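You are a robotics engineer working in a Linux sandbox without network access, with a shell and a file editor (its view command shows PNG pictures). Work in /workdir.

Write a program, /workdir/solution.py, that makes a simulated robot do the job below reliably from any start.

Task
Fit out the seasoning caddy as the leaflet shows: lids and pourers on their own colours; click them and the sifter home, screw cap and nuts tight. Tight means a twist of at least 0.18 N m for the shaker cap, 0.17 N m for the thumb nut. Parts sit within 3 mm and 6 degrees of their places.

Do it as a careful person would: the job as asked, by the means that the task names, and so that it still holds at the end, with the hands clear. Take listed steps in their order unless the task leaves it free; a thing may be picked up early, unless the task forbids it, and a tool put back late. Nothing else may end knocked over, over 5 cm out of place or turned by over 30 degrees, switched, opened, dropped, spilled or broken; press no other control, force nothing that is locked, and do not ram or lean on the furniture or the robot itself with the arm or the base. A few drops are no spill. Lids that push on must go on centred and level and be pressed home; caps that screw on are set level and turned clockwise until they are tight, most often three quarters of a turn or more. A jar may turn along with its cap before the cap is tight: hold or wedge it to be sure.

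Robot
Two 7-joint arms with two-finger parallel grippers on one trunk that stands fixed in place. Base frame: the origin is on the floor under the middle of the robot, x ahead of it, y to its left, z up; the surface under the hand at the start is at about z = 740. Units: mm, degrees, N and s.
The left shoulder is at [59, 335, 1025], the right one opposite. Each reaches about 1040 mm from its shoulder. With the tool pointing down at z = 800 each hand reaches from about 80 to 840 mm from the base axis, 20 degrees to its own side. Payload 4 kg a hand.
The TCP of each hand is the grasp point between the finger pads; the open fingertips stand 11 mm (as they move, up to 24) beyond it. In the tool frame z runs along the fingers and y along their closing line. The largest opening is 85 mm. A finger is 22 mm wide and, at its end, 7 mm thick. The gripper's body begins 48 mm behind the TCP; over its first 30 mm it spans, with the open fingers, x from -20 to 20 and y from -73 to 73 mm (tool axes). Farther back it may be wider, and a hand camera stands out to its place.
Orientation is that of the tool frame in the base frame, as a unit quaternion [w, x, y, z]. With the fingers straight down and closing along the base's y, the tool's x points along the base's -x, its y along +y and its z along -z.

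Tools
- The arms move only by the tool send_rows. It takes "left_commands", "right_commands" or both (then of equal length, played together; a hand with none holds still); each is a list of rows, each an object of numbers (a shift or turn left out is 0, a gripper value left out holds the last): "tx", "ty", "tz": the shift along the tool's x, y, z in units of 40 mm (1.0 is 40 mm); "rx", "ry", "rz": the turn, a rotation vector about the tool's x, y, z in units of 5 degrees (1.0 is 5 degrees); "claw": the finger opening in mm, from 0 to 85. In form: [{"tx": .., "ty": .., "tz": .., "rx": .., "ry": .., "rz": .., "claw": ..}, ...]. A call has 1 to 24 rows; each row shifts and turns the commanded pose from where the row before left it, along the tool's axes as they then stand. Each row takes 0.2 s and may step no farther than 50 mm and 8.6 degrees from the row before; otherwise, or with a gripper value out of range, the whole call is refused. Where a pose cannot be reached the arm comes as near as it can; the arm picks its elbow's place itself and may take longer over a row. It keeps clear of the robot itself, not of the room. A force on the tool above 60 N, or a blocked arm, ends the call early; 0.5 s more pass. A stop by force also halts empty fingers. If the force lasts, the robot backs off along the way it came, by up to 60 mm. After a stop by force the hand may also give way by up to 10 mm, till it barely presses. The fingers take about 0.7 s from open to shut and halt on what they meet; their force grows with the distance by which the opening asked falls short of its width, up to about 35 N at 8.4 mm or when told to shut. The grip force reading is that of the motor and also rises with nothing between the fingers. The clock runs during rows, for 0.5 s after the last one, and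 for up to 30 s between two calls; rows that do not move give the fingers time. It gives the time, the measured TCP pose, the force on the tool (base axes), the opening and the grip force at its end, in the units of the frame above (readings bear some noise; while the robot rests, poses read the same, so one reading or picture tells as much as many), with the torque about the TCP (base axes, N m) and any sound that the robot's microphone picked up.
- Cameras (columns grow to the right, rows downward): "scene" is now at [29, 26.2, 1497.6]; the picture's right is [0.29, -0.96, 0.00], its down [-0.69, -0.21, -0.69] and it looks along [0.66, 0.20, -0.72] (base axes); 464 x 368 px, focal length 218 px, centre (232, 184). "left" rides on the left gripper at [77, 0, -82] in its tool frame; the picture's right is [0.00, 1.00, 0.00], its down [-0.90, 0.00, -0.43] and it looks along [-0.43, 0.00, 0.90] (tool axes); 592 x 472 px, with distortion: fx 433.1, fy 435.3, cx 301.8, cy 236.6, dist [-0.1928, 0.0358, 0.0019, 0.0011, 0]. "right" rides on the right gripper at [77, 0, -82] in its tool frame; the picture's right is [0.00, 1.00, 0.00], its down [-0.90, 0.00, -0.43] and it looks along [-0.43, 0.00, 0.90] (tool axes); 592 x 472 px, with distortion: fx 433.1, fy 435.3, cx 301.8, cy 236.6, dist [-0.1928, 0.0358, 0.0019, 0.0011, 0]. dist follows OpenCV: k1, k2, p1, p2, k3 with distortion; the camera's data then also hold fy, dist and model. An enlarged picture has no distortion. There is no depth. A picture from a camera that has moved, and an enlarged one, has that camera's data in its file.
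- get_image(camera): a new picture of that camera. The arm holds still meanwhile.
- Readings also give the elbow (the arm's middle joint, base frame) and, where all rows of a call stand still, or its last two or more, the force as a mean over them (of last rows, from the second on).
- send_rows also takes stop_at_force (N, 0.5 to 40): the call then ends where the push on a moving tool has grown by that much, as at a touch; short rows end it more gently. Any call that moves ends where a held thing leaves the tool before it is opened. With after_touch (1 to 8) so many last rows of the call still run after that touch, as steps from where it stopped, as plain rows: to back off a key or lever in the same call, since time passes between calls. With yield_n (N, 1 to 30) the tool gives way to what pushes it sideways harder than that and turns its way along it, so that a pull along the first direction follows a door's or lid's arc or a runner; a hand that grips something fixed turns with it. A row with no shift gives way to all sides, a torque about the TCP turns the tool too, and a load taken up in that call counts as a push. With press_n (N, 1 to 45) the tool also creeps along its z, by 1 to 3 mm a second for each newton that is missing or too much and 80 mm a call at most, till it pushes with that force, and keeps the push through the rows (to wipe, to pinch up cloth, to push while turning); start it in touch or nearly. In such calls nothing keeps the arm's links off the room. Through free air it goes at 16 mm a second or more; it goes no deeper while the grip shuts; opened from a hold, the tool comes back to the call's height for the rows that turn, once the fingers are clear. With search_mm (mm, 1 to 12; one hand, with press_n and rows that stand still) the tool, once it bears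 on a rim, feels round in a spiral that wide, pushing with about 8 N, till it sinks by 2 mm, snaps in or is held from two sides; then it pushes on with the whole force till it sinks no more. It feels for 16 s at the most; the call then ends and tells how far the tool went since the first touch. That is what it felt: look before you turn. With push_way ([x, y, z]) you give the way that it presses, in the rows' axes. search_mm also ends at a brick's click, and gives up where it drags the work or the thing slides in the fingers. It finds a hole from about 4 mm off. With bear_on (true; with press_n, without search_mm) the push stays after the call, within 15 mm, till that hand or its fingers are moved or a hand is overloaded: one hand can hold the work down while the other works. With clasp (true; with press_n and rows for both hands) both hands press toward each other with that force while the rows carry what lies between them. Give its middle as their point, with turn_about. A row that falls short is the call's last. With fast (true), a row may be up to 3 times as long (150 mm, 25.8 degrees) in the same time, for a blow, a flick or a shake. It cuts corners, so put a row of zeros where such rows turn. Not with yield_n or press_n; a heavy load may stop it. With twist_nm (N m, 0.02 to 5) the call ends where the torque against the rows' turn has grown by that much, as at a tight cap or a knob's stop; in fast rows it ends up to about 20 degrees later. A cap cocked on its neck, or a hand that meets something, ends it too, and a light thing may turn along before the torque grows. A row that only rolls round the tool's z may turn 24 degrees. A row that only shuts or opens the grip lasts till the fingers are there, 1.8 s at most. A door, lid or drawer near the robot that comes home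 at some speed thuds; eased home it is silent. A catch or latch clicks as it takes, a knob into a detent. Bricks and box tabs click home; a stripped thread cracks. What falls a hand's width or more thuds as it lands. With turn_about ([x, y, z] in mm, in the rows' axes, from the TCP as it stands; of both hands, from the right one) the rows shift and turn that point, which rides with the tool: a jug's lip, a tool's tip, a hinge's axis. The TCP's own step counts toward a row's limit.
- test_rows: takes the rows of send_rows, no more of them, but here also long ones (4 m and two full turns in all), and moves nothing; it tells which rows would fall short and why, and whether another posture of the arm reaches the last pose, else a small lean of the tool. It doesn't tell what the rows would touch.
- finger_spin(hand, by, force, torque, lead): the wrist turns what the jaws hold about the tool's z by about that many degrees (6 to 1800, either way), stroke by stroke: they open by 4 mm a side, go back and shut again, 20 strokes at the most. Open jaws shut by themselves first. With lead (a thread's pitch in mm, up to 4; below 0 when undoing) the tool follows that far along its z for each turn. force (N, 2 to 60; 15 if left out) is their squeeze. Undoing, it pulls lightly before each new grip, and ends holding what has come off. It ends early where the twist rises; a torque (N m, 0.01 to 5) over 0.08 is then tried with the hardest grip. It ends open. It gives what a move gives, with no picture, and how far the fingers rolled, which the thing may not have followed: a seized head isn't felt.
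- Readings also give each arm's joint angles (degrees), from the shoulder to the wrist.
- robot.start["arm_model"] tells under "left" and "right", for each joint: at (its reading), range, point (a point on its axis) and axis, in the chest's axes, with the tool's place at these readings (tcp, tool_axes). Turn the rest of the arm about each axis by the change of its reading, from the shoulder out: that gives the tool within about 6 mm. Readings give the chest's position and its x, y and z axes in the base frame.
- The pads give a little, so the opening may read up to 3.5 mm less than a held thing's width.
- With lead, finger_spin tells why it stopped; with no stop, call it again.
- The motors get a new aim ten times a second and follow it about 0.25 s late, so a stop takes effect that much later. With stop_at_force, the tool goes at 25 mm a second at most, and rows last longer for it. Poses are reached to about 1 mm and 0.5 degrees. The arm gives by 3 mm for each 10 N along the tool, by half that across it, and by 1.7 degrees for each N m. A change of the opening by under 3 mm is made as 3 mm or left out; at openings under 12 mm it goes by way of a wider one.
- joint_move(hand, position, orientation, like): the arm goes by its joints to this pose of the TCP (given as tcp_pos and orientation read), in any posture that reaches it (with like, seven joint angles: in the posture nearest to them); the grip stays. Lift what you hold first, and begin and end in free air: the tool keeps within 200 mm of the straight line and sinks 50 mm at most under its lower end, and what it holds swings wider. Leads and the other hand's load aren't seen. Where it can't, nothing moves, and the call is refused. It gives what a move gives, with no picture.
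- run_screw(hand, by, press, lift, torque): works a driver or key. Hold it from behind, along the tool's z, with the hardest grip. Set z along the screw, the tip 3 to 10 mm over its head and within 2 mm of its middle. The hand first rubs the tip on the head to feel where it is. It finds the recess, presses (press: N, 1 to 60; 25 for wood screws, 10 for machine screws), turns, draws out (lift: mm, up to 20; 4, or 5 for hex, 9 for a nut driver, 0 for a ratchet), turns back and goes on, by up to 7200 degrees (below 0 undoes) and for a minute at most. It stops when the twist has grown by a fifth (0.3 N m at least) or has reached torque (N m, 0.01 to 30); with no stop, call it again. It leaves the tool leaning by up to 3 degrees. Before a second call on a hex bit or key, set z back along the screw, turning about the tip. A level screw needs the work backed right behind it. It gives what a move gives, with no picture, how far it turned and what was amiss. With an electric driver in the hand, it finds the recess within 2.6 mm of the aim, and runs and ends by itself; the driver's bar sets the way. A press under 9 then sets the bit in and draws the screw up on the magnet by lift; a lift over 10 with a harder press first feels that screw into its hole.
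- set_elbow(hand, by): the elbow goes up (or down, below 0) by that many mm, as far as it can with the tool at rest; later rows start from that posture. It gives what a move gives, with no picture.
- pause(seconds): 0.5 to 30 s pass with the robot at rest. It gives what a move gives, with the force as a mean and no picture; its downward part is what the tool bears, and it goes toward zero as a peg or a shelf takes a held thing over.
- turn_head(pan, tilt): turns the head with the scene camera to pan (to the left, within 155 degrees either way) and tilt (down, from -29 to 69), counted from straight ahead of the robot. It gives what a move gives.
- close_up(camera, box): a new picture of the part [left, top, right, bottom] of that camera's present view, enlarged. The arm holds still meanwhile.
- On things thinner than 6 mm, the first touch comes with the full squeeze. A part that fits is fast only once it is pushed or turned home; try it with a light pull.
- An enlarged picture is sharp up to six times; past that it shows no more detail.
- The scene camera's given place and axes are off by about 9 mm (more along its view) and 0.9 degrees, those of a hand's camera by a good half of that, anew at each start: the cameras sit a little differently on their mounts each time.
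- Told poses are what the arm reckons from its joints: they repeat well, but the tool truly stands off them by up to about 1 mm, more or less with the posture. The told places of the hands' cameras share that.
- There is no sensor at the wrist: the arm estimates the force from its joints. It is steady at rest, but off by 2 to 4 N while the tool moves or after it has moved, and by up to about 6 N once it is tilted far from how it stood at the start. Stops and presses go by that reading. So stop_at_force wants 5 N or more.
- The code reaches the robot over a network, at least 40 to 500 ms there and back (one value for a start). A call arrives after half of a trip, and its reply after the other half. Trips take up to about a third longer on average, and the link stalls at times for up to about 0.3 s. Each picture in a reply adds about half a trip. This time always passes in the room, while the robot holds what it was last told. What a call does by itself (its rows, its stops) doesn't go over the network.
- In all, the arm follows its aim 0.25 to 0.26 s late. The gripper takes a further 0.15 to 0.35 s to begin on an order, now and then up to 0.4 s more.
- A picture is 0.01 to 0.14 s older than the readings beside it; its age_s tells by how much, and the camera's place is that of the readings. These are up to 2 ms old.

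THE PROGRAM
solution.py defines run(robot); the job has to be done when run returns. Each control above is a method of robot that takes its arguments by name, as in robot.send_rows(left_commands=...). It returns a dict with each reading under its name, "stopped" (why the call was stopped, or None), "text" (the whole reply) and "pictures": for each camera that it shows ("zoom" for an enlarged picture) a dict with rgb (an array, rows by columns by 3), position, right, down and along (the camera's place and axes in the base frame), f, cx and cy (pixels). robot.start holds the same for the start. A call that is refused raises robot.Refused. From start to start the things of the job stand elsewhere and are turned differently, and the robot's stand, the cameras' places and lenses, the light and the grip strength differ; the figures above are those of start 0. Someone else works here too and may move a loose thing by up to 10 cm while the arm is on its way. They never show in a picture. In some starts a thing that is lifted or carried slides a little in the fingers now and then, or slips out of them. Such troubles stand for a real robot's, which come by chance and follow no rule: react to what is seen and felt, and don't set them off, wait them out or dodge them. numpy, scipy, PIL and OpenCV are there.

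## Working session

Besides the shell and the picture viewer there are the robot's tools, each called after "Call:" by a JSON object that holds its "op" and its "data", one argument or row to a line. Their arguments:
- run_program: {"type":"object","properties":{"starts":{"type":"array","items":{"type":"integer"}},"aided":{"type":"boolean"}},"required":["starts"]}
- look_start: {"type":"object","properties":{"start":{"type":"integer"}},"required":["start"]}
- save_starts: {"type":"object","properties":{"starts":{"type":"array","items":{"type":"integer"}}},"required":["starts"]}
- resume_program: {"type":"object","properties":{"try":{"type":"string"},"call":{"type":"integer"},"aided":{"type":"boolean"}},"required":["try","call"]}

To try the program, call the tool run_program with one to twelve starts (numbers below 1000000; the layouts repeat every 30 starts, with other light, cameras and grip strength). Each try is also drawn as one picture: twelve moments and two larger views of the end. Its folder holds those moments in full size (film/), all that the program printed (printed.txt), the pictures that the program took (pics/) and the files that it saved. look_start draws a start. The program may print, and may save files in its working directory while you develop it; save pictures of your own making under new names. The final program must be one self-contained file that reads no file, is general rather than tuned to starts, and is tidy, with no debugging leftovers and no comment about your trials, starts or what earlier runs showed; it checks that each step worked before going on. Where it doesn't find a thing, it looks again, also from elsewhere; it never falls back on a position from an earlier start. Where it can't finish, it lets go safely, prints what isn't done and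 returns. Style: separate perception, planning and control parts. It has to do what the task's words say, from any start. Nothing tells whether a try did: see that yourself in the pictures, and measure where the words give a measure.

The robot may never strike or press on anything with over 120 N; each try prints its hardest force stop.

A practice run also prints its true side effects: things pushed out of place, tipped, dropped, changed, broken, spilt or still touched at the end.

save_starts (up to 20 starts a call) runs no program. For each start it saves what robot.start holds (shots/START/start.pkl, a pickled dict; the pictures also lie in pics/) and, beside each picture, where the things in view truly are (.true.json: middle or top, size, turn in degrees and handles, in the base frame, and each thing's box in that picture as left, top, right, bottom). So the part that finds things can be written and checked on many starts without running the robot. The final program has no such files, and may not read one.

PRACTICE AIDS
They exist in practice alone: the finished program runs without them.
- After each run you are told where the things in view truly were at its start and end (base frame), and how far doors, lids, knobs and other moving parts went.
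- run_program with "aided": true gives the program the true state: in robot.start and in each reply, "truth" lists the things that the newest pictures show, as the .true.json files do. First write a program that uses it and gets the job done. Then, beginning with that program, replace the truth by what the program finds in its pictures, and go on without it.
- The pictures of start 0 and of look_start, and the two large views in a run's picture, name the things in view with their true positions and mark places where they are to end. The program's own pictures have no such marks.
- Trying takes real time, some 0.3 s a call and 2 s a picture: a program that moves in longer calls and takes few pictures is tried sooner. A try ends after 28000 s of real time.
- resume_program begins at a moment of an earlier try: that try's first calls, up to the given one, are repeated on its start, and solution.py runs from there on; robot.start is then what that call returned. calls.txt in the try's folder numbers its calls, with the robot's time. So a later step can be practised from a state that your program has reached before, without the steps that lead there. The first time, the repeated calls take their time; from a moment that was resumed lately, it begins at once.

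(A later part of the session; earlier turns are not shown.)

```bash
        local = inverse(target.pose) @ goal
        for is_last in (False, True):
            outlook = shifted(backed_off(target.pose @ local @ inverse(hand.grip), 60 + entry / 2), Z * entry / 2)
            lift = max(lift_needed(boxes, outlook @ at, self.obstacles(), 4) for boxes, at in hand.bodies(hand.opening))
            self.travel(hand, shifted(outlook, Z * max(lift, 0)))
            view = hand.look()
            self.check_grip(hand, view)
            if self.refresh(target, view, 4.0 if target is self.tray else 2.0, 0.3) or is_last:
                break
            self.refresh(target, self.check_tray())
        goal = target.pose @ local
        over = shifted(goal, Z * entry) @ inverse(hand.grip)
        hand.go(shifted(over, Z * max(0, hand.aim[2, 3] - over[2, 3])), 15)
        hand.go(over, 10)
        for _ in range(3):
            miss = inverse(goal) @ hand.pose @ hand.grip
            note('miss', miss[:3, 3] - Z * entry, rotation_vector(miss[:3, :3]))
            if np.linalg.norm(miss[:2, 3]) < 0.8 and np.linalg.norm(rotation_vector(miss[:3, :3])) < 0.8:
                break
            hand.go(shifted(over, Z * 4), 4)
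            hand.go(over, 2)
        return goal

    def lower(self, hand, goal, slack=3.5, depth=1.5):
        """Lowers the held thing till it rests, no more than `slack` over its goal. Returns its pose."""
        seat = goal @ inverse(hand.grip)
        if not hand.move(shifted(seat, Z * 5), 5, touching=True, stop_at_force=10):
            hand.move(hand.pressing(seat, depth), 1.5, touching=True, stop_at_force=10)
        height = (hand.pose @ hand.grip)[2, 3] - goal[2, 3]
        note('down', (hand.pose @ hand.grip - goal)[:3, 3], hand.read('force'))
        if height > slack or not hand.holds(hand.grasp):
            raise Trouble(f'the {hand.load.name} did not go down')
        return shifted(goal, Z * height)

    def release(self, hand, pose):
        """Opens the fingers and draws the hand back to where it sees the thing."""
        hand.claw(min(hand.grasp.opening, hand.grasp.width + 10))
        hand.load.pose, hand.load.base, hand.load = pose, pose[2, 3], None
        hand.move(backed_off(hand.aim, 30), 8)
        hand.move(backed_off(hand.aim, 50), 25)

    def put_down(self, hand, pose):
        self.travel(hand, shifted(pose, Z * 25) @ inverse(hand.grip))
        self.lower(hand, pose, 99, 5)
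        self.release(hand, pose)

    # ---------------------------------------------------------------- things that have fallen

    def rescue(self, thing):
        """Stands a thing up on free table, or comes a step closer to that."""
        for hand in self.hands.values():
            self.park(hand)
        for play, spared in ((14, ()), (7, (self.leaflet,))):
            planner = RescuePlanner(thing, self.obstacles(thing, *spared), self.ground, play)
            plan = next((plan for plan in planner.plans() if self.is_in_reach(thing, plan)), None)
            if plan:
                note('rescue', thing.name, play, plan.rest[:3, 3], plan.rest[2, 2], plan.meeting is not None)
                hand = self.hands[plan.pick.side]
                if self.pick(thing, plan.pick, True):
                    self.put_down(self.hand_over(hand, plan) if plan.taker else hand, plan.rest)
                return
            neighbour = self.in_the_way_of(thing)
            if neighbour:
                self.rescue(neighbour)
                return
        raise Trouble(f'there is no way to grip the {thing.name}')

    def in_the_way_of(self, thing):
        """The nearest loose part that stands close by a fallen one, if any."""
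        surface = KDTree(obstacle_points([thing]))
        gaps = {other: surface.query(obstacle_points([other]))[0].min() for other in self.known(thing)
                if other in self.things[1:] and other.is_upright and not other.carrier and not thing.is_upright}
        return min((other for other in gaps if gaps[other] < 25), key=gaps.get, default=None)

    def is_in_reach(self, thing, plan):
        moves = [(plan.pick, thing.pose, plan.rest)]
        if plan.taker:
            moves = [(plan.pick, thing.pose, plan.meeting), (plan.taker, plan.meeting, plan.rest)]
        for grasp, *poses in moves:
            first, last = (pose @ grasp.pose for pose in poses)
            if not self.hands[grasp.side].can_follow([backed_off(first, 80), first, shifted(first, Z * 60),
                                                      shifted(last, Z * 60), last, backed_off(last, 80)]):
                return False
        return True

    def hand_over(self, giver, plan):
        """Passes the held thing to the other hand, and returns that."""
        thing, taker, tool = giver.load, self.hands[plan.taker.side], plan.meeting @ plan.taker.pose
        self.travel(giver, plan.meeting @ inverse(giver.grip))
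        self.fly(taker, backed_off(tool, 90), plan.taker.opening)
        taker.go(backed_off(tool, 40), 15)
        taker.go(tool, 6, stop_at_force=12)
        taker.claw(0)
        note('taken over', taker.opening, taker.read('force'), giver.read('force'))
        if not taker.holds(plan.taker):
            raise Trouble(f'the {thing.name} could not be handed over')
        giver.claw(giver.grasp.opening)
        giver.load = None
        taker.take_on(thing, plan.taker, inverse(plan.taker.pose), plan.rest)
        giver.go(backed_off(giver.aim, 90), 10)
        return taker

    def draw_back(self):
        """Takes both hands up and out of the work; a thing that is still held stays in the fingers."""
        for hand in sorted(self.hands.values(), key=lambda hand: hand.load is not None):
            hand.resync()
            if hand.load and not hand.holds(hand.grasp):
                hand.load.pose, hand.load.is_lost, hand.load = hand.aim @ hand.grip, True, None
            if not hand.load and hand.read('grip_force') > 10:
                hand.claw(hand.opening + 12)
            if hand.aim[2, 3] < TABLE + 240:
                hand.move(shifted(hand.aim, Z * 50) if hand.load else backed_off(hand.aim, 70), 8)

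    def put_back(self, hand):
        """Puts the held thing back where it was taken from, to be looked for afresh."""
        thing = hand.load
        self.put_down(hand, hand.origin)
        thing.is_lost = True


# ====================================================================== the job: the leaflet's steps

class Job(Workplace):
    """Fits out the caddy."""

    def cells(self):
        """Each jar's place in the tray."""
        return {jar: frame((x, y, FLOOR)) for row, y in ((self.back_row, CELL_Y), (self.pots, -CELL_Y))
                for jar, x in zip(row, (-CELL_X, 0, CELL_X))}

    def steps(self):
        """The leaflet's steps in their order, each as the part, what fits it, and where."""
        cells = self.cells()
        return [(self.long, self.fit_divider, standing(Z * FLOOR)),
                *((short, self.fit_divider, standing((x, 0, FLOOR), 90)) for short, x in zip(self.shorts, (-36, 36))),
                *((jar, self.stand_jar, cells[jar]) for jar in self.back_row),
                *((stopper, self.click_on, jar) for stopper, jar in zip(self.stoppers, self.back_row)),
                (self.cap, self.screw_cap, self.back_row[2]),
                *((pot, self.stand_jar, cells[pot]) for pot in self.pots),
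                *((lid, self.click_on, pot) for lid, pot in zip(self.lids, self.pots)),
                (self.handle, self.fit_handle, frame(Z * WALL)),
                *((nut, self.screw_nut, end) for nut, end in zip(self.nuts, (-1, 1)))]

    def carry_out(self, thing, step, where):
        """Does a step. After a setback it draws back, takes stock and tries again."""
        for attempt in range(7):
            try:
                if attempt:
                    self.draw_back()
                    for hand in self.hands.values():
                        if hand.load and (hand.turn is None or attempt % 3 == 0):
                            self.put_back(hand)
                    self.check_tray()
                return step(thing, where)
            except Trouble as trouble:
                note('TROUBLE', trouble)
                print(f'Setback with the {thing.name}: {trouble}.')
        raise Trouble(f'the {thing.name} could not be fitted')

    def leave(self):
        """Puts down what is still held, and takes both hands clear."""
        self.draw_back()
        for hand in self.hands.values():
            if hand.load:
                self.put_back(hand)
        for hand in self.hands.values():
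            self.park(hand)

    # ---------------------------------------------------------------- dividers and jars

    def fit_divider(self, divider, place):
        """One end goes in first and feels for its wall, so that the other is sure to clear its own."""
        hand, goal = self.take(divider, self.tray.pose @ place, ['left'], (0, 10, 20))
        local = inverse(self.tray.pose) @ goal
        self.bring(hand, goal, self.tray, 52)
        entered = 20 + divider.model.cloud[:, 0].max() * np.sin(np.radians(5))

        def slide_to(along, height, slant, step=1.5):
            pose = self.tray.pose @ local @ frame((along, 0, height), rotation(Y * slant))
            stopped = hand.move(pose @ inverse(hand.grip), step, 1.0, touching=True, stop_at_force=10)
            note('slide to', along, height, in_slot(), hand.read('force'))
            return not stopped

        def in_slot():
            return (inverse(self.tray.pose @ local) @ hand.pose @ hand.grip)[:3, 3]

        if slide_to(-3.5, 50, 5, 4) and slide_to(-3.5, entered, 5):
            self.refresh(self.tray, hand.look())
            for along in (1.0, 3.0, 5.0, 7.0):
                before = self.tray.pose @ local
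                slide_to(along, entered, 5, 1)
                self.refresh(self.tray, hand.look())
                if (inverse(before) @ self.tray.pose @ local)[0, 3] > 0.7:
                    break
            along = in_slot()[0] - 0.2
            if slide_to(along, entered, 5) and slide_to(along, 19, 0):
                slide_to(along, -0.5, 0, 2)
        if in_slot()[2] > 9 or not hand.holds(hand.grasp):
            raise Trouble('it did not go into its slot')
        self.release(hand, self.tray.pose @ local)
        divider.mount_on(self.tray)
        if not is_seated(self.check_tray(), divider, self.known(divider)):
            divider.unmount()
            divider.is_lost = True
            raise Trouble('it does not sit in its slot')

    def stand_jar(self, jar, place):
        hand, goal = self.take(jar, self.tray.pose @ place, ['right', 'left'], range(0, 55, 5))
        goal = self.bring(hand, goal, self.tray, 52)
        self.lower(hand, goal, 8, 2.5)
        self.release(hand, goal)
        jar.is_lost = not self.refresh(jar, hand.look(), 2.0, 0.22)
        if jar.is_lost:
            raise Trouble('it does not stand in its cell')
        jar.mount_on(self.tray)

    def measure_jars(self):
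        """Returns how far each jar in the tray is from the middle of its cell, in the base frame."""
        view, misses = self.check_tray(), {}
        for jar, cell in self.cells().items():
            if jar.carrier and self.refresh(jar, view, 2.5, 0.3):
                misses[jar] = (jar.position - apply(self.tray.pose, cell[:3, 3])) * (1, 1, 0)
        note('jars', *[miss[:2] for miss in misses.values()])
        return misses

    def centre_jars(self):
        """Slides each closed jar that stands off its place there, by its closure."""
        hand = self.left
        for _ in range(3):
            astray = {jar: miss for jar, miss in self.measure_jars().items() if jar.riders and np.linalg.norm(miss) > 1.8}
            for jar, miss in astray.items():
                closure = jar.riders[-1]
                width, height = GRIPS[closure.model]
                grip = plan_upright(closure.position + Z * (height + fingertip(width)), width + 12, self.obstacles(jar, *jar.riders))
                self.travel(hand, backed_off(grip, 40), width + 12)
                hand.go(grip, 6, stop_at_force=10)
                hand.claw(0)
                hand.move(shifted(grip, -miss), 1, touching=True)
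                hand.claw(width + 12)
                hand.go(backed_off(hand.aim, 40), 10)
                jar.move_to(shifted(jar.pose, -miss))
            if not astray:
                return

    # ---------------------------------------------------------------- closures

    def set_on(self, closure, jar, height, entry):
        """Lays a closure loosely on its jar, where it rests at about that height."""
        hand, goal = self.take(closure, frame(jar.position + Z * height), ['left', 'right'], range(0, 45, 5))
        goal = self.bring(hand, goal, jar, entry)
        self.lower(hand, goal)
        self.release(hand, goal)
        closure.mount_on(jar)

    def confirm_on(self, closure, view):
        """Measures a closure that was laid on, and gives it up for lost if the view doesn't show it there."""
        if not self.refresh(closure, view, 1.5, 0.25):
            closure.unmount()
            closure.is_lost = True
            raise Trouble('it does not lie where it was put')

    def click_on(self, closure, jar):
        """Presses a closure home with the fingertips, till its click is heard."""
        depth, top, opening = {POURER: (8, 20.3, 13), SIFTER: (7, 11.3, 13), LID: (6.7, 25.5, 0)}[closure.model]
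        hand, seat = self.left, jar.model.height - depth
        if not closure.carrier:
            self.link.sounds.clear()
            self.set_on(closure, jar, seat + 1.5, depth + 6)
        touch = plan_upright(closure.position + Z * (top + fingertip(opening)), opening, self.obstacles(closure, jar))
        self.travel(hand, backed_off(touch, 50), 60)
        before = closure.position
        self.confirm_on(closure, hand.look())
        touch = shifted(touch, closure.position - before)
        hand.claw(opening)
        hand.go(backed_off(touch, 5), 10)
        for push in range(4, 30, 4):
            hand.move(hand.pressing(touch, push), 2, touching=True)
            note('press', push, hand.pose[:3, 3] - touch[:3, 3], hand.read('force'))
            if hand.read('force')[2] > (14 if self.has_clicked() else 34):
                break
        hand.move(touch, 3, touching=True)
        hand.go(backed_off(touch, 25), 10)
        hand.claw(60)
        if not self.has_clicked():
            raise Trouble('it did not click home')
        closure.pose = frame(jar.position + Z * seat)

    def has_clicked(self):
        return [sound for sound in self.link.sounds if sound in ('snap', 'pop')][-1:] == ['snap']

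    def screw_cap(self, cap, shaker):
        if not cap.carrier:
            self.set_on(cap, shaker, 74.5, 17)
            self.confirm_on(cap, self.look_down(self.left, cap.position, 260))
            self.run_down(cap)
        self.tighten(cap, shaker)
        self.centre_jars()

    def run_down(self, cap):
        """Spins the cap down its thread; a light push keeps the jar from turning along."""
        hand, yaw = self.left, bearing('left', cap.position) + 300
        for _ in range(3):
            grip = frame(cap.position + Z * (10 + fingertip(51.4)), pointing(yaw))
            self.travel(hand, backed_off(grip, 30), 64)
            hand.go(grip, 8, stop_at_force=12)
            hand.claw(0)
            hand.move(hand.pressing(grip, 9), 3, touching=True)
            end = shifted(turned(grip, -Z * 250, grip[:3, 3]), -Z * 250 / 360 * 3)
            hand.move(hand.pressing(end, 9), 3, 20, touching=True)
            note('spun', hand.pose[:3, 3] - grip[:3, 3], hand.read('force'))
            hand.move(end, 3, touching=True)
            hand.claw(64)
            cap.pose = shifted(cap.pose, -Z * 2)
            hand.go(backed_off(end, 30), 10)

    def tighten(self, cap, shaker):
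        """The right hand holds the jar and feels the twist, while the left one turns till its fingers slip."""
        left, right = self.left, self.right
        cap.pose = frame(shaker.position + Z * 68.5)
        self.measure_jars()
        hold = plan_hold(shaker, self.obstacles(shaker, *shaker.riders))
        if hold is None:
            raise Trouble('there is no way to hold the shaker')
        grip = frame(shaker.position + Z * (81 + fingertip(51.4)), pointing(heading(hold[:3, 2]) + 220))
        self.fly(left, backed_off(grip, 170), 64)
        self.fly(right, backed_off(hold, 70), 66)
        right.go(backed_off(hold, 30), 10)
        right.go(hold, 5, stop_at_force=10)
        right.claw(0)
        left.go(backed_off(grip, 30), 20)
        left.go(grip, 5, stop_at_force=10)
        tight_strokes = 0
        for _ in range(12):
            twist = left.wind_up(shaker.position, 70, 48.5, 64, right)
            note('twist', twist)
            tight_strokes += twist > 0.24
            if tight_strokes == 2:
                break
        left.go(backed_off(left.aim, 170), 20)
        right.claw(66)
        right.go(backed_off(hold, 70), 10)
        if tight_strokes < 2:
            raise Trouble('it did not get tight')

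    # ---------------------------------------------------------------- handle and nuts

    def fit_handle(self, handle, place):
        """The hand that holds the handle can't see its feet, so the other one sights them onto the studs."""
        if not self.left.load:
            self.centre_jars()
        hand, goal = self.take(handle, self.tray.pose @ place, ['left'], (0, 10, 20, 30))
        goal = self.bring(hand, goal, self.tray, 24)
        holes = np.array([X, -X]) * STUD_X
        for _ in range(3):
            self.sight_handle(hand)
            miss = apply(inverse(goal) @ handle.pose, holes) - holes
            note('holes', miss[0], miss[1])
            hand.go(shifted(goal, Z * 22) @ inverse(hand.grip), 4, turn_step=1)
            if np.abs(miss[:, :2]).max() < 2.5:
                break
        self.lower(hand, goal)
        self.release(hand, goal)
        handle.mount_on(self.tray)

    def sight_handle(self, holder):
        """Measures the held handle against the tray, which each of the views shows with it."""
        self.handle.pose = holder.aim @ holder.grip
        views, across = [], heading(self.tray.pose[:3, 1])
        for end, way, lean, distance in ((1, 97, 55, 260), (1, 42, 60, 260), (-1, 32, 70, 330)):
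            stud = apply(self.tray.pose, np.array([end * STUD_X, 0, 48]))
            self.right.move(camera_toward(stud, distance, pointing(across + way + 180, lean)), 45, claw=85)
            view = self.right.look()
            seen, _ = fit_pose(TRAY, self.tray.pose, [view], (2, 2, 2, 0.3, 0.3, 0.3), [*self.known(self.tray), self.handle])
            view.move_by(self.tray.pose @ inverse(seen))
            views.append(view)
        self.right.move(shifted(self.right.aim, Z * 40 - Y * 300), 45)
        self.park(self.right)
        if not holder.holds(holder.grasp):
            raise Trouble('it has left the fingers')
        self.handle.pose, support = fit_pose(HANDLE, self.handle.pose, views, (2.5, 2.5, 2.5, 1.5, 1.5, 0.7),
                                             self.known(self.tray), self.handle.pose @ frame(Z * 50))
        note('handle support', support)
        holder.grip = inverse(holder.aim) @ self.handle.pose

    def screw_nut(self, nut, end):
        """Spins a nut down with a light squeeze, then winds it up with a firmer one till the fingers slip."""
        hand = self.left
        if not nut.carrier:
            if not hand.load:
                self.check_tray()
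            hand, goal = self.take(nut, self.tray.pose @ frame((end * STUD_X, 0, 43)), ['left'], (0, 5, 10, 15))
            goal = self.bring(hand, goal, self.tray, 12)
            self.lower(hand, goal, 3)
            self.release(hand, goal)
            nut.mount_on(self.tray)
        axes = pointing(heading(-end * self.tray.pose[:3, 0]), -10)
        middle = frame(np.array([*nut.position[:2], TABLE + 46]) - axes[:, 2] * fingertip(24.4), axes)
        self.travel(hand, backed_off(middle, 60), 32)
        self.confirm_on(nut, hand.look())
        hand.go(middle, 6, stop_at_force=10)
        for strokes in (10, 10, 10, 3, 3, 3, 3, 3):
            hand.go(turned(middle, Z * 40, nut.position), 4)
            for _ in range(strokes):
                hand.ratchet(nut.position, 80, 22.0, 31.0)
            nut.pose = shifted(nut.pose, -Z * min(strokes * 0.2, nut.position[2] - TABLE - WALL - 3))
            seen, support = fit_pose(NUT, nut.pose, [hand.look()], (0.3, 0.3, 2, 0, 0, 0))
            note('nut', seen[:3, 3] - self.tray.position, support, hand.read('force'))
            if seen[2, 3] < TABLE + WALL + 5.5 and nut.position[2] < TABLE + WALL + 3.1:
                hand.go(turned(middle, Z * 15, nut.position), 4)
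                if all(hand.wind_up(nut.position, 35, 19.5, 31, hand) > 0.2 for _ in range(2)):
                    hand.go(backed_off(hand.aim, 80), 10)
                    return
        raise Trouble('it did not get tight')


def run(robot):
    job, done = Job(robot), 0
    try:
        job.survey()
        for thing, step, where in job.steps():
            checkpoint(job, thing)
            job.carry_out(thing, step, where)
            done += 1
        checkpoint(job, None)
        job.centre_jars()
        print('The caddy is fitted out.')
    except Trouble as trouble:
        print(f'Stopped: {trouble}. Not done:', ', '.join(step[0].name for step in job.steps()[done:]) or 'the last check')
    try:
        job.leave()
    except Trouble as trouble:
        print(f'The hands are not clear: {trouble}.')
E
python3 - <<'E'
exec(open('/workdir/dev/sub.py').read())
sub('src/c_percept.py','''class Outline:''','''def tray_guesses(view, tray):
    """Poses that a tray which has been moved may have, filled or not; the likeliest first."""
    rim = np.vstack([line((-109, y, WALL), (109, y, WALL), 12) for y in (74, -74)]
                    + [line((x * end, -y, WALL), (x * end, y, WALL), 8) for end in (1, -1) for x, y in ((109, 74), (125, 12), (160, 12))])
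    outside = np.vstack([line((-109, y, 0), (109, y, 0), 12) for y in (100, -100)] + [[(150 * s, 45 * t, 0)] * 4 for s, t in SIDES])
    shifts = np.stack(np.meshgrid(*[np.arange(-130, 131, 5.0)] * 2, 0), -1).reshape(-1, 1, 3)
    poses = [turned(tray.pose, Z * yaw, tray.position) for yaw in range(-30, 31, 3)]
    scores = np.array([view.colour_at('walnut', shifts + apply(pose, rim)).mean(1)
                       - view.colour_at('walnut', shifts + apply(pose, outside)).mean(1) for pose in poses])
    return [shifted(poses[yaw], shifts[scores[yaw].argmax(), 0]) for yaw in np.argsort(-scores.max(1))[:3]]


def is_seated(view, divider, others):
    """Whether a view shows a divider at its pose, and neither end of it riding high."""
    half = divider.model.cloud[:, 0].max()
    poses = [divider.pose] + [divider.pose @ frame(Z * 14, rotation(Y * np.degrees(sign * 14 / half))) for sign in (1, -1)]
    seated, *riding = (fit_pose(divider.model, pose, [view], (1, 0.7, 1, 0.5, 0.5, 0.3), others, pose)[1] for pose in poses)
    note('seated', seated, *riding)
    return seated > max(0.35, *riding)


class Outline:''')
f='dev/hooks.py'
sub(f,"_look = Hand.look","""NAMES={'black cruet':'soy','green cruet':'vinegar','shaker':'chilli shaker','blue pot':'salt pot','pink pot':'sugar pot','yellow pot':'pepper pot'}
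def truth_near(thing):
    r = truth_of(NAMES.get(thing.name, thing.name.split()[-1] if thing.model in (POURER, LID, NUT) else thing.name))
    return r and [x[1:] for x in r]
_look = Hand.look""")
sub(f,"poses=[t.pose for t in j.things], call","poses=[t.pose for t in j.things], rack=j.rack.pose, lost=[t.is_lost for t in j.things], call")
sub(f,"job.things + [job.rack]], riders","job.things + [job.rack, job.leaflet]], ground=job.ground.__dict__, riders")
between(f,"    for t, p in zip(job.things + [job.rack]","    job.shorts =","""    for t, p in zip(job.things + [job.rack, job.leaflet], d['poses']): t.pose = p
    for t, r in zip(job.things, d['riders']):
        for i in r: job.things[i].mount_on(t)
    job.ground = Ground(job.things)
    if 'ground' in d: job.ground.__dict__.update(d['ground'])
""")
sub(f,"""(job.carry_out(thing, step, where) if hasattr(job, 'carry_out') else step(thing, where))
""","""job.carry_out(thing, step, where)
                checkpoint(job, None); job.centre_jars(); job.leave()
""")
E
python3 dev/build.py && python3 -m pyflakes solution.py 2>/dev/null | head; python3 dev/t5.py | awk '{print $1,$2,$6,$7,$8,$9,$10,$11,$12,$13,$14,$15,$16}' | column -c 200
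```

```text
bash: column: command not found
```

```bash
cd /workdir && wc -l src/*.py solution.py dev/*.py && ls runs | tail -20
```

```text
   132 src/a_geom.py
   260 src/b_models.py
   555 src/c_percept.py
   417 src/d_plan.py
   155 src/e_ctrl.py
   682 src/f_job.py
  2282 solution.py
    69 dev/base.py
    15 dev/build.py
     7 dev/col.py
     7 dev/dr.py
    14 dev/e1.py
    24 dev/e2.py
    50 dev/e3.py
    28 dev/e4.py
    22 dev/e5.py
    79 dev/hooks.py
    28 dev/lib.py
    39 dev/m1.py
    55 dev/m2.py
    48 dev/m3.py
    40 dev/m4.py
    17 dev/m5.py
    15 dev/sheet.py
    11 dev/show.py
     8 dev/sl.py
     8 dev/sub.py
    17 dev/t1.py
    19 dev/t10.py
    22 dev/t2.py
     7 dev/t3.py
    21 dev/t4.py
    32 dev/t5.py
     9 dev/t6.py
    30 dev/t7.py
    20 dev/t8.py
    12 dev/t9.py
   101 dev/vis.py
    28 dev/x1.py
    41 dev/x2.py
    14 dev/x3.py
    19 dev/x4.py
    32 dev/x5.py
    32 dev/x6.py
    32 dev/x7.py
  5555 total
017_start1
018_start1
019_start1
020_start1
021_start1
022_start1
023_start0
023_start2
023_start3
023_start4
023_start5
023_start6
023_start7
023_start8
024_start1
025_start2
026_start10
026_start11
026_start9
027_start7
```

```bash
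cd /workdir && cat src/a_geom.py src/b_models.py
```

```text
"""Fits out the seasoning caddy: dividers, jars, their closures, the handle and its nuts.

Sections: geometry, models of the parts, perception, planning, control, and the job itself.
Lengths are in mm, angles in degrees; a pose is a 4 x 4 matrix.
"""
import functools
import itertools
import re
from collections import namedtuple

import cv2
import numpy as np
from scipy.sparse import csgraph
from scipy.spatial import ConvexHull, KDTree
from scipy.spatial.transform import Rotation

TABLE = 740.0
X, Y, Z = np.eye(3)


# ====================================================================== geometry

def rotation(vector):
    return Rotation.from_rotvec(np.asarray(vector, float), degrees=True).as_matrix()


def rotation_vector(matrix):
    return Rotation.from_matrix(matrix).as_rotvec(degrees=True)


def frame(position=(0, 0, 0), axes=np.eye(3)):
    pose = np.eye(4)
    pose[:3, :3], pose[:3, 3] = axes, position
    return pose


def offset(six):
    """The pose made of a shift and a rotation vector."""
    return frame(six[:3], rotation(six[3:]))


def standing(position, yaw=0.0):
    return frame(position, rotation(Z * yaw))


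def shifted(pose, by):
    moved = pose.copy()
    moved[..., :3, 3] += by
    return moved


def turned(pose, vector, pivot):
    """The pose after a turn about a point, both given in the base frame."""
    turn = rotation(vector)
    return frame(pivot + turn @ (pose[:3, 3] - pivot), turn @ pose[:3, :3])


def inverse(pose):
    return frame(-pose[:3, 3] @ pose[:3, :3], pose[:3, :3].T)


def apply(pose, points):
    return points @ pose[:3, :3].T + pose[:3, 3]


def unit(v):
    return v / (np.linalg.norm(v, axis=-1, keepdims=True) + 1e-12)


def heading(v):
    return float(np.degrees(np.arctan2(v[1], v[0])))


def angle_between(a, b):
    return float(np.degrees(np.arccos(np.clip(unit(a) @ unit(b), -1, 1))))


def swing(a, b):
    """The rotation vector of the least turn that takes one direction to another."""
    return unit(np.cross(a, b + 1e-6 * X)) * angle_between(a, b)


def nearest_angle(angle, to, period=360):
    return to + (angle - to + period / 2) % period - period / 2


def circle(count, start=0.0):
    a = np.radians(start) + np.arange(count) * 2 * np.pi / count
    return np.stack([np.cos(a), np.sin(a), 0 * a], 1)


def line(a, b, spacing):
    a, b = np.array(a, float), np.array(b, float)
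    count = max(2, round(np.linalg.norm(b - a) / spacing))
    return a + ((np.arange(count) + 0.5) / count)[:, None] * (b - a)


def box(xs, ys, zs):
    """An upright box as its lowest and its highest corner."""
    return np.sort(np.array([xs, ys, zs], float).T, axis=0)


def corners_of(boxes):
    return np.array([corner for low_high in boxes for corner in itertools.product(*low_high.T)])


def box_points(corners, spacing=4.0):
    """Points that cover the faces of a box."""
    grid = np.stack(np.meshgrid(*[np.linspace(a, b, int((b - a) / spacing) + 2) for a, b in corners.T]), -1)
    grid = grid.reshape(-1, 3)
    return grid[((grid == corners[0]) | (grid == corners[1])).any(1)]


def spans_in_boxes(boxes, points, rays, margin):
    """Where rays that start at the points enter and leave each box, in multiples of the ray."""
    rays = np.where(np.abs(rays) < 1e-9, 1e-9, rays)[:, None]
    t0, t1 = (boxes[:, 0] - margin - points[:, None]) / rays, (boxes[:, 1] + margin - points[:, None]) / rays
    return np.minimum(t0, t1).max(2), np.maximum(t0, t1).min(2)


def cut_by_boxes(boxes, points, eye, margin):
    """Which sight lines, from the points to the eye, pass through one of the boxes."""
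    enter, leave = spans_in_boxes(boxes, points, eye - points, margin)
    return ((leave > np.maximum(enter, 0)) & (enter < 1)).any(1)


def gap_to_boxes(boxes, points):
    """The least distance from the points to the boxes; below zero where one lies inside."""
    beyond = np.maximum(boxes[:, 0] - points[:, None], points[:, None] - boxes[:, 1])
    return float((np.linalg.norm(np.maximum(beyond, 0), axis=2) + np.minimum(beyond.max(2), 0)).min(initial=99))


# ====================================================================== models of the parts
# A model gives its visible edges (contour), tells which sight lines it cuts (hides), and holds
# points of its surface (cloud) and of the piece that has its colour (patch). Its lumps are
# sets of points whose convex hulls together make up that piece.

class Lathe:
    """A round part, given by its (radius, height) profile from the foot outward, up and back in."""

    def __init__(self, profile):
        self.profile = np.array(profile, float)
        step = unit(np.diff(self.profile, axis=0))
        normal = np.stack([step[:, 1], -step[:, 0]], 1)
        self.outward = unit(np.vstack([normal[:1], normal[:-1] + normal[1:], normal[-1:]]))
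        self.radius, self.height = self.profile.max(0)
        rings = np.vstack([self.profile, *(line(a, b, 5) for a, b in zip(self.profile, self.profile[1:]))])
        self.cloud = np.vstack([circle(int(r * 1.5) + 1) * r + Z * z for r, z in rings])
        self.patch = self.cloud
        self.lumps = [np.vstack([circle(14) * r + Z * z for r, z in ends])
                      for ends in zip(self.profile, self.profile[1:]) if ends[1][1] - ends[0][1] > 2.2]

    def contour(self, eye):
        around = circle(int(np.clip(self.radius * 3, 24, 64)), heading(eye))
        points, tangents, probes = [], [], []
        for (r, z), (dr, dz) in zip(self.profile[1:-1], self.outward[1:-1]):
            points.append(around * r + Z * z)
            tangents.append(np.cross(Z, around))
            probes.append(points[-1] + 0.3 * (around * dr + Z * dz))
        for (r0, z0), (r1, z1) in zip(self.profile, self.profile[1:]):
            if z1 - z0 < 3:
                continue
            cosine = (r0 + (r1 - r0) / (z1 - z0) * (eye[2] - z0)) / (np.hypot(*eye[:2]) + 1e-9)
            for side in (1, -1) if abs(cosine) < 1 else ():
                out = circle(1, heading(eye) + side * np.degrees(np.arccos(cosine)))[0]
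                points.append(line(out * r0 + Z * z0, out * r1 + Z * z1, 3))
                tangents.append(np.tile(unit(points[-1][1] - points[-1][0]), (len(points[-1]), 1)))
                probes.append(points[-1] + 0.3 * out)
        seen = ~self.hides(np.vstack(probes), eye, 0)
        return np.vstack(points)[seen], np.vstack(tangents)[seen]

    def hides(self, points, eye, margin):
        profile = self.profile + self.outward * margin
        (r0, z0), (dr, dz) = profile[:-1].T, np.diff(profile, axis=0).T
        ray = eye - points
        rise = np.where(np.abs(ray[:, 2:]) < 1e-3, 1e-3, ray[:, 2:])
        t0, dt = (z0 - points[:, 2:]) / rise, dz / rise
        start = points[:, None, :2] + t0[..., None] * ray[:, None, :2]
        drift = dt[..., None] * ray[:, None, :2]
        a = (drift ** 2).sum(-1) - dr ** 2 + 1e-9
        b = (start * drift).sum(-1) - r0 * dr
        root = b * b - a * ((start ** 2).sum(-1) - r0 ** 2)
        cut = False
        for sign in (1, -1):
            u = (sign * np.sqrt(np.abs(root)) - b) / a
            t = t0 + u * dt
            cut = cut | ((root > 0) & (u >= 0) & (u <= 1) & (t > 0) & (t < 1))
        return cut.any(1)


class Solid:
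    """A part made of boxes and posed round pieces.

    An edge is (from, to, normal of one face, normal of the other, radius of its rounding).
    """

    def __init__(self, boxes, edges=(), rounds=(), patch=None, lumps=None, spacing=4.0):
        self.boxes, self.rounds = np.array(boxes), rounds
        rows = [np.hstack([p, unit(np.subtract(b, a)), n1, n2, bevel])
                for a, b, n1, n2, bevel in edges for p in line(a, b, spacing)]
        self.edges = np.array(rows).reshape(-1, 13)
        self.cloud = np.vstack([box_points(b, max(spacing, 4)) for b in boxes] + [apply(at, r.cloud) for r, at in rounds])
        self.patch = self.cloud if patch is None else patch
        self.lumps = lumps or [corners_of([b]) for b in boxes]

    def contour(self, eye):
        points, tangents, n1, n2, bevel = np.split(self.edges, [3, 6, 9, 12], axis=1)
        centre = points - bevel * (n1 + n2)
        a1, a2 = (((eye - centre) * n).sum(1, keepdims=True) for n in (n1, n2))
        points = centre + bevel * unit(np.where((a1 > 0) & (a2 > 0), n1 + n2, np.abs(a2) * n1 + np.abs(a1) * n2))
        facing = ((a1 > 0) | (a2 > 0))[:, 0]
        points, tangents = [points[facing]], [tangents[facing]]
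        for piece, at in self.rounds:
            p, t = piece.contour(apply(inverse(at), eye))
            points.append(apply(at, p))
            tangents.append(t @ at[:3, :3].T)
        points, tangents = np.vstack(points), np.vstack(tangents)
        seen = ~self.hides(points, eye, -0.5)
        return points[seen], tangents[seen]

    def hides(self, points, eye, margin):
        cut = cut_by_boxes(self.boxes, points, eye, margin)
        for piece, at in self.rounds if margin > 0 else ():
            back = inverse(at)
            cut |= piece.hides(apply(back, points), apply(back, eye), margin)
        return cut


class Assembly:
    """Models that are joined, each with its pose."""

    def __init__(self, pieces):
        self.pieces = pieces

    def contour(self, eye):
        edges = []
        for model, at in self.pieces:
            points, tangents = model.contour(apply(inverse(at), eye))
            points, seen = apply(at, points), np.ones(len(points), bool)
            for other, back in [(other, inverse(pose)) for other, pose in self.pieces if pose is not at]:
                seen &= ~other.hides(apply(back, points), apply(back, eye), 0.8)
            edges.append(np.hstack([points, tangents @ at[:3, :3].T])[seen])
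        return np.hsplit(np.vstack(edges), 2)


SIDES = list(itertools.product((1, -1), repeat=2))
FLOOR, WALL = 6.0, 34.0                    # heights in the tray
CELL_X, CELL_Y, STUD_X = 72.0, 36.5, 150.0
DIVIDER_HEIGHT, RACK_FLOOR, GRIP_HEIGHT = 42.0, 6.0, 112.0


def tray_model():
    """x runs along the tray; the brass plate, which marks the front, lies toward -y."""
    boxes, edges = [box((-113, 113), (-78, 78), (0, FLOOR))], []
    for s in (1, -1):
        boxes += [box((-113, 113), (70 * s, 78 * s), (0, WALL)), box((105 * s, 113 * s), (-78, 78), (0, WALL)),
                  box((113 * s, 166 * s), (-16, 16), (21, WALL))]
        edges += [((166 * s, -14, WALL), (166 * s, 14, WALL), Z, X * s, 1.2),
                  ((166 * s, -14, 21), (166 * s, 14, 21), -Z, X * s, 1.2)]
    for s, t in SIDES:
        edges += [((35 * t * (s < 0), 78 * s, WALL), (113 * t, 78 * s, WALL), Z, Y * s, 0.8),
                  ((45 * t, 70 * s, WALL), (105 * t, 70 * s, WALL), Z, -Y * s, 0.8),
                  ((113 * s, 16 * t, WALL), (113 * s, 78 * t, WALL), Z, X * s, 0.8),
                  ((105 * s, 10 * t, WALL), (105 * s, 70 * t, WALL), Z, -X * s, 0.8),
                  ((113 * s, 16 * t, WALL), (164 * s, 16 * t, WALL), Z, Y * t, 1.2),
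                  ((113 * s, 16 * t, 21), (164 * s, 16 * t, 21), -Z, Y * t, 1.2),
                  ((113 * s, 78 * t, 2), (113 * s, 78 * t, 32), X * s, Y * t, 0.8),
                  ((35 * t, 78 * s, 0), (113 * t, 78 * s, 0), -Z, Y * s, 0.8),
                  ((113 * s, 16 * t, 0), (113 * s, 78 * t, 0), -Z, X * s, 0.8)]
    stud = Lathe([(0, WALL), (3, WALL), (3, 47), (2.2, 48), (0, 48)])
    return Solid(boxes, edges, [(stud, frame(X * STUD_X * s)) for s in (1, -1)],
                 patch=box_points(box((-113, 113), (-78, 78), (0, WALL))))


def divider_model(length, slots, slots_up):
    half, top = length / 2, DIVIDER_HEIGHT
    ends = [-half, *(x + 3.5 * s for x in slots for s in (-1, 1)), half]
    boxes = [box((-half, half), (-3, 3), (0, top / 2) if slots_up else (top / 2, top))]
    edges = []
    for a, b in zip(ends[::2], ends[1::2]):
        boxes.append(box((a, b), (-3, 3), (0, top)))
        for s in (1, -1):
            edges += [((a + 2, 3 * s, top), (b - 2, 3 * s, top), Z, Y * s, 0.4),
                      ((a + 2, 3 * s, 0), (b - 2, 3 * s, 0), -Z, Y * s, 0.4)]
    for x, way in zip(ends, itertools.cycle((-1, 1))):
        low, high = (1, top - 1) if abs(x) == half else (top / 2, top - 3) if slots_up else (1, top / 2)
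        edges += [((x, 3 * s, low), (x, 3 * s, high), X * way, Y * s, 0.4) for s in (1, -1)]
        if abs(x) == half:
            edges += [((x, -2, top), (x, 2, top), Z, X * way, 0.4)] * 4
    return Solid(boxes, edges, patch=box_points(box((-half, half), (-3, 3), (top - 1, top))), spacing=3.0)


def handle_model():
    grip = Lathe([(0, -45), (10, -45), (11, -44), (11, 44), (10, 45), (0, 45)])
    grip_at = frame(Z * GRIP_HEIGHT, rotation(Y * 90))
    hole = Lathe([(0, 2.9), (3.8, 3), (0, 3.1)])
    boxes, edges = [], []
    for s in (1, -1):
        boxes += [box((108.5 * s, 163 * s), (-14, 14), (0, 3)), box((102.5 * s, 120.5 * s), (-1.5, 1.5), (3, 108)),
                  box((45 * s, 108 * s), (-1.5, 1.5), (103, 121))]
        edges += [((163 * s, -14, 3), (163 * s, 14, 3), Z, X * s, 0), ((163 * s, -14, 0), (163 * s, 14, 0), -Z, X * s, 0),
                  ((108.5 * s, -14, 3), (108.5 * s, 14, 3), Z, -X * s, 0)]
    for s, t in SIDES:
        y = 1.5 * t
        edges += [((108.5 * s, 14 * t, 3), (163 * s, 14 * t, 3), Z, Y * t, 0),
                  ((108.5 * s, 14 * t, 0), (163 * s, 14 * t, 0), -Z, Y * t, 0),
                  ((102.5 * s, y, 5), (102.5 * s, y, 90), -X * s, Y * t, 0),
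                  ((120.5 * s, y, 5), (120.5 * s, y, 90), X * s, Y * t, 0),
                  ((50 * s, y, 121), (93 * s, y, 121), Z, Y * t, 0), ((50 * s, y, 103), (93 * s, y, 103), -Z, Y * t, 0)]
    rounds = [(grip, grip_at)] + [(hole, frame(X * STUD_X * s)) for s in (1, -1)]
    return Solid(boxes, edges, rounds, patch=apply(grip_at, grip.cloud), lumps=[apply(grip_at, grip.lumps[0])])


def gripper_model(opening):
    """The hand as boxes in its tool frame: body, wrist and camera first, then the fingers."""
    tip, half = fingertip(opening), opening / 2
    boxes = [box((-20, 20), (-45, 45), (-85, -48)), box((-40, 40), (-40, 40), (-150, -85)),
             box((-47, 47), (-47, 47), (-330, -150)), box((40, 102), (-25, 25), (-110, -65))]
    for s in (1, -1):
        boxes += [box((-11, 11), (half * s, (half + 9) * s), (tip - 14, tip)),
                  box((-11, 11), (half * s, (half + 15) * s), (tip - 38, tip - 14)),
                  box((-14, 14), (half * s, (half + 24) * s), (tip - 46, tip - 38)),
                  box((-20, 20), (max(half - 8, 0) * s, max(half + 32, 45) * s), (-80, tip - 46))]
    return np.array(boxes)


def bounds(model):
    return np.array([model.cloud.min(0), model.cloud.max(0)])


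def fingertip(opening):
    """How far the fingertips stand beyond the TCP."""
    return float(np.sqrt(57.5 ** 2 - (opening / 2 - 5.7) ** 2) - 33)


TRAY, HANDLE = tray_model(), handle_model()
RACK = Solid([box((45 * s, 59 * s), (-61, 61), (0, 22)) for s in (1, -1)] + [box((-45, 45), (15, 27), (0, 7))])
LEAFLET = Solid([box((85, 95), (-100, 330), (0, 250))], spacing=10.0)   # room to leave it, seen from the handle
LONG_DIVIDER, SHORT_DIVIDER = divider_model(209, (-36, 36), True), divider_model(139, (0,), False)
POT = Lathe([(0, 0), (26.6, 0), (28, 2), (28, 64), (26, 64), (25, 62.8), (25, 4), (0, 4)])
CRUET = Lathe([(0, 0), (25.5, 0), (27, 2), (27, 62), (23.4, 71.5), (12, 80), (12, 90), (9.3, 90), (8.2, 88.8),
               (8.2, 60), (0, 60)])
SHAKER = Lathe([(0, 0), (25.5, 0), (27, 2), (27, 65), (25.5, 67), (21.5, 67), (21.5, 80), (19.6, 80), (18.8, 78.8),
                (18.8, 4), (0, 4)])
POURER = Lathe([(0, 0), (6.4, 0), (8, 1.6), (8, 8), (12.7, 8), (12.7, 19), (11.5, 20.3), (5, 20.3), (3, 30), (0, 30)])
LID = Lathe([(0, 0), (22.5, 0), (24.7, 3), (24.7, 6.7), (28, 6.7), (28, 9), (26, 11), (7, 11), (7, 15.3), (9, 15.3),
             (9, 24), (7.5, 25.5), (0, 25.5)])
SIFTER = Lathe([(0, 0), (16.3, 0), (18.6, 2.4), (18.6, 7), (21.5, 7), (21.5, 10.5), (20.5, 11.3), (0, 11.3)])
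CAP = Lathe([(0, 19), (22.5, 19), (22.5, 0), (25.7, 0), (25.7, 20.4), (24.6, 21.6), (0, 21.6)])
NUT = Lathe([(0, 12), (3.4, 12), (3.4, 0), (12.2, 0), (12.2, 14.7), (11, 16), (0, 16)])


class Thing:
    """One part on the table: its model, its colour and its last known pose."""

    def __init__(self, name, model, colour):
        self.name, self.model, self.colour, self.pose = name, model, colour, None
        self.base = TABLE + (RACK_FLOOR if colour == 'bamboo' else 0)      # the height that it stands at
        self.is_lost = False
        self.carrier, self.riders = None, []                               # what it is fitted to, and the reverse

    @property
    def position(self):
        return self.pose[:3, 3]

    @property
    def middle(self):
        return apply(self.pose, bounds(self.model).mean(0))

    @property
    def is_upright(self):
        return self.pose[2, 2] > 0.9999

    def joined(self):
        """The riders that can't shift on this thing."""
        return [rider for rider in self.riders if self.model is not TRAY or rider.colour == 'bamboo']

    def move_to(self, pose):
        for rider in self.riders:
            rider.move_to(pose @ inverse(self.pose) @ rider.pose)
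        self.pose = pose

    def mount_on(self, carrier):
        self.carrier = carrier
        carrier.riders.append(self)

    def unmount(self):
        if self.carrier:
            self.carrier.riders.remove(self)
        self.carrier = None
```

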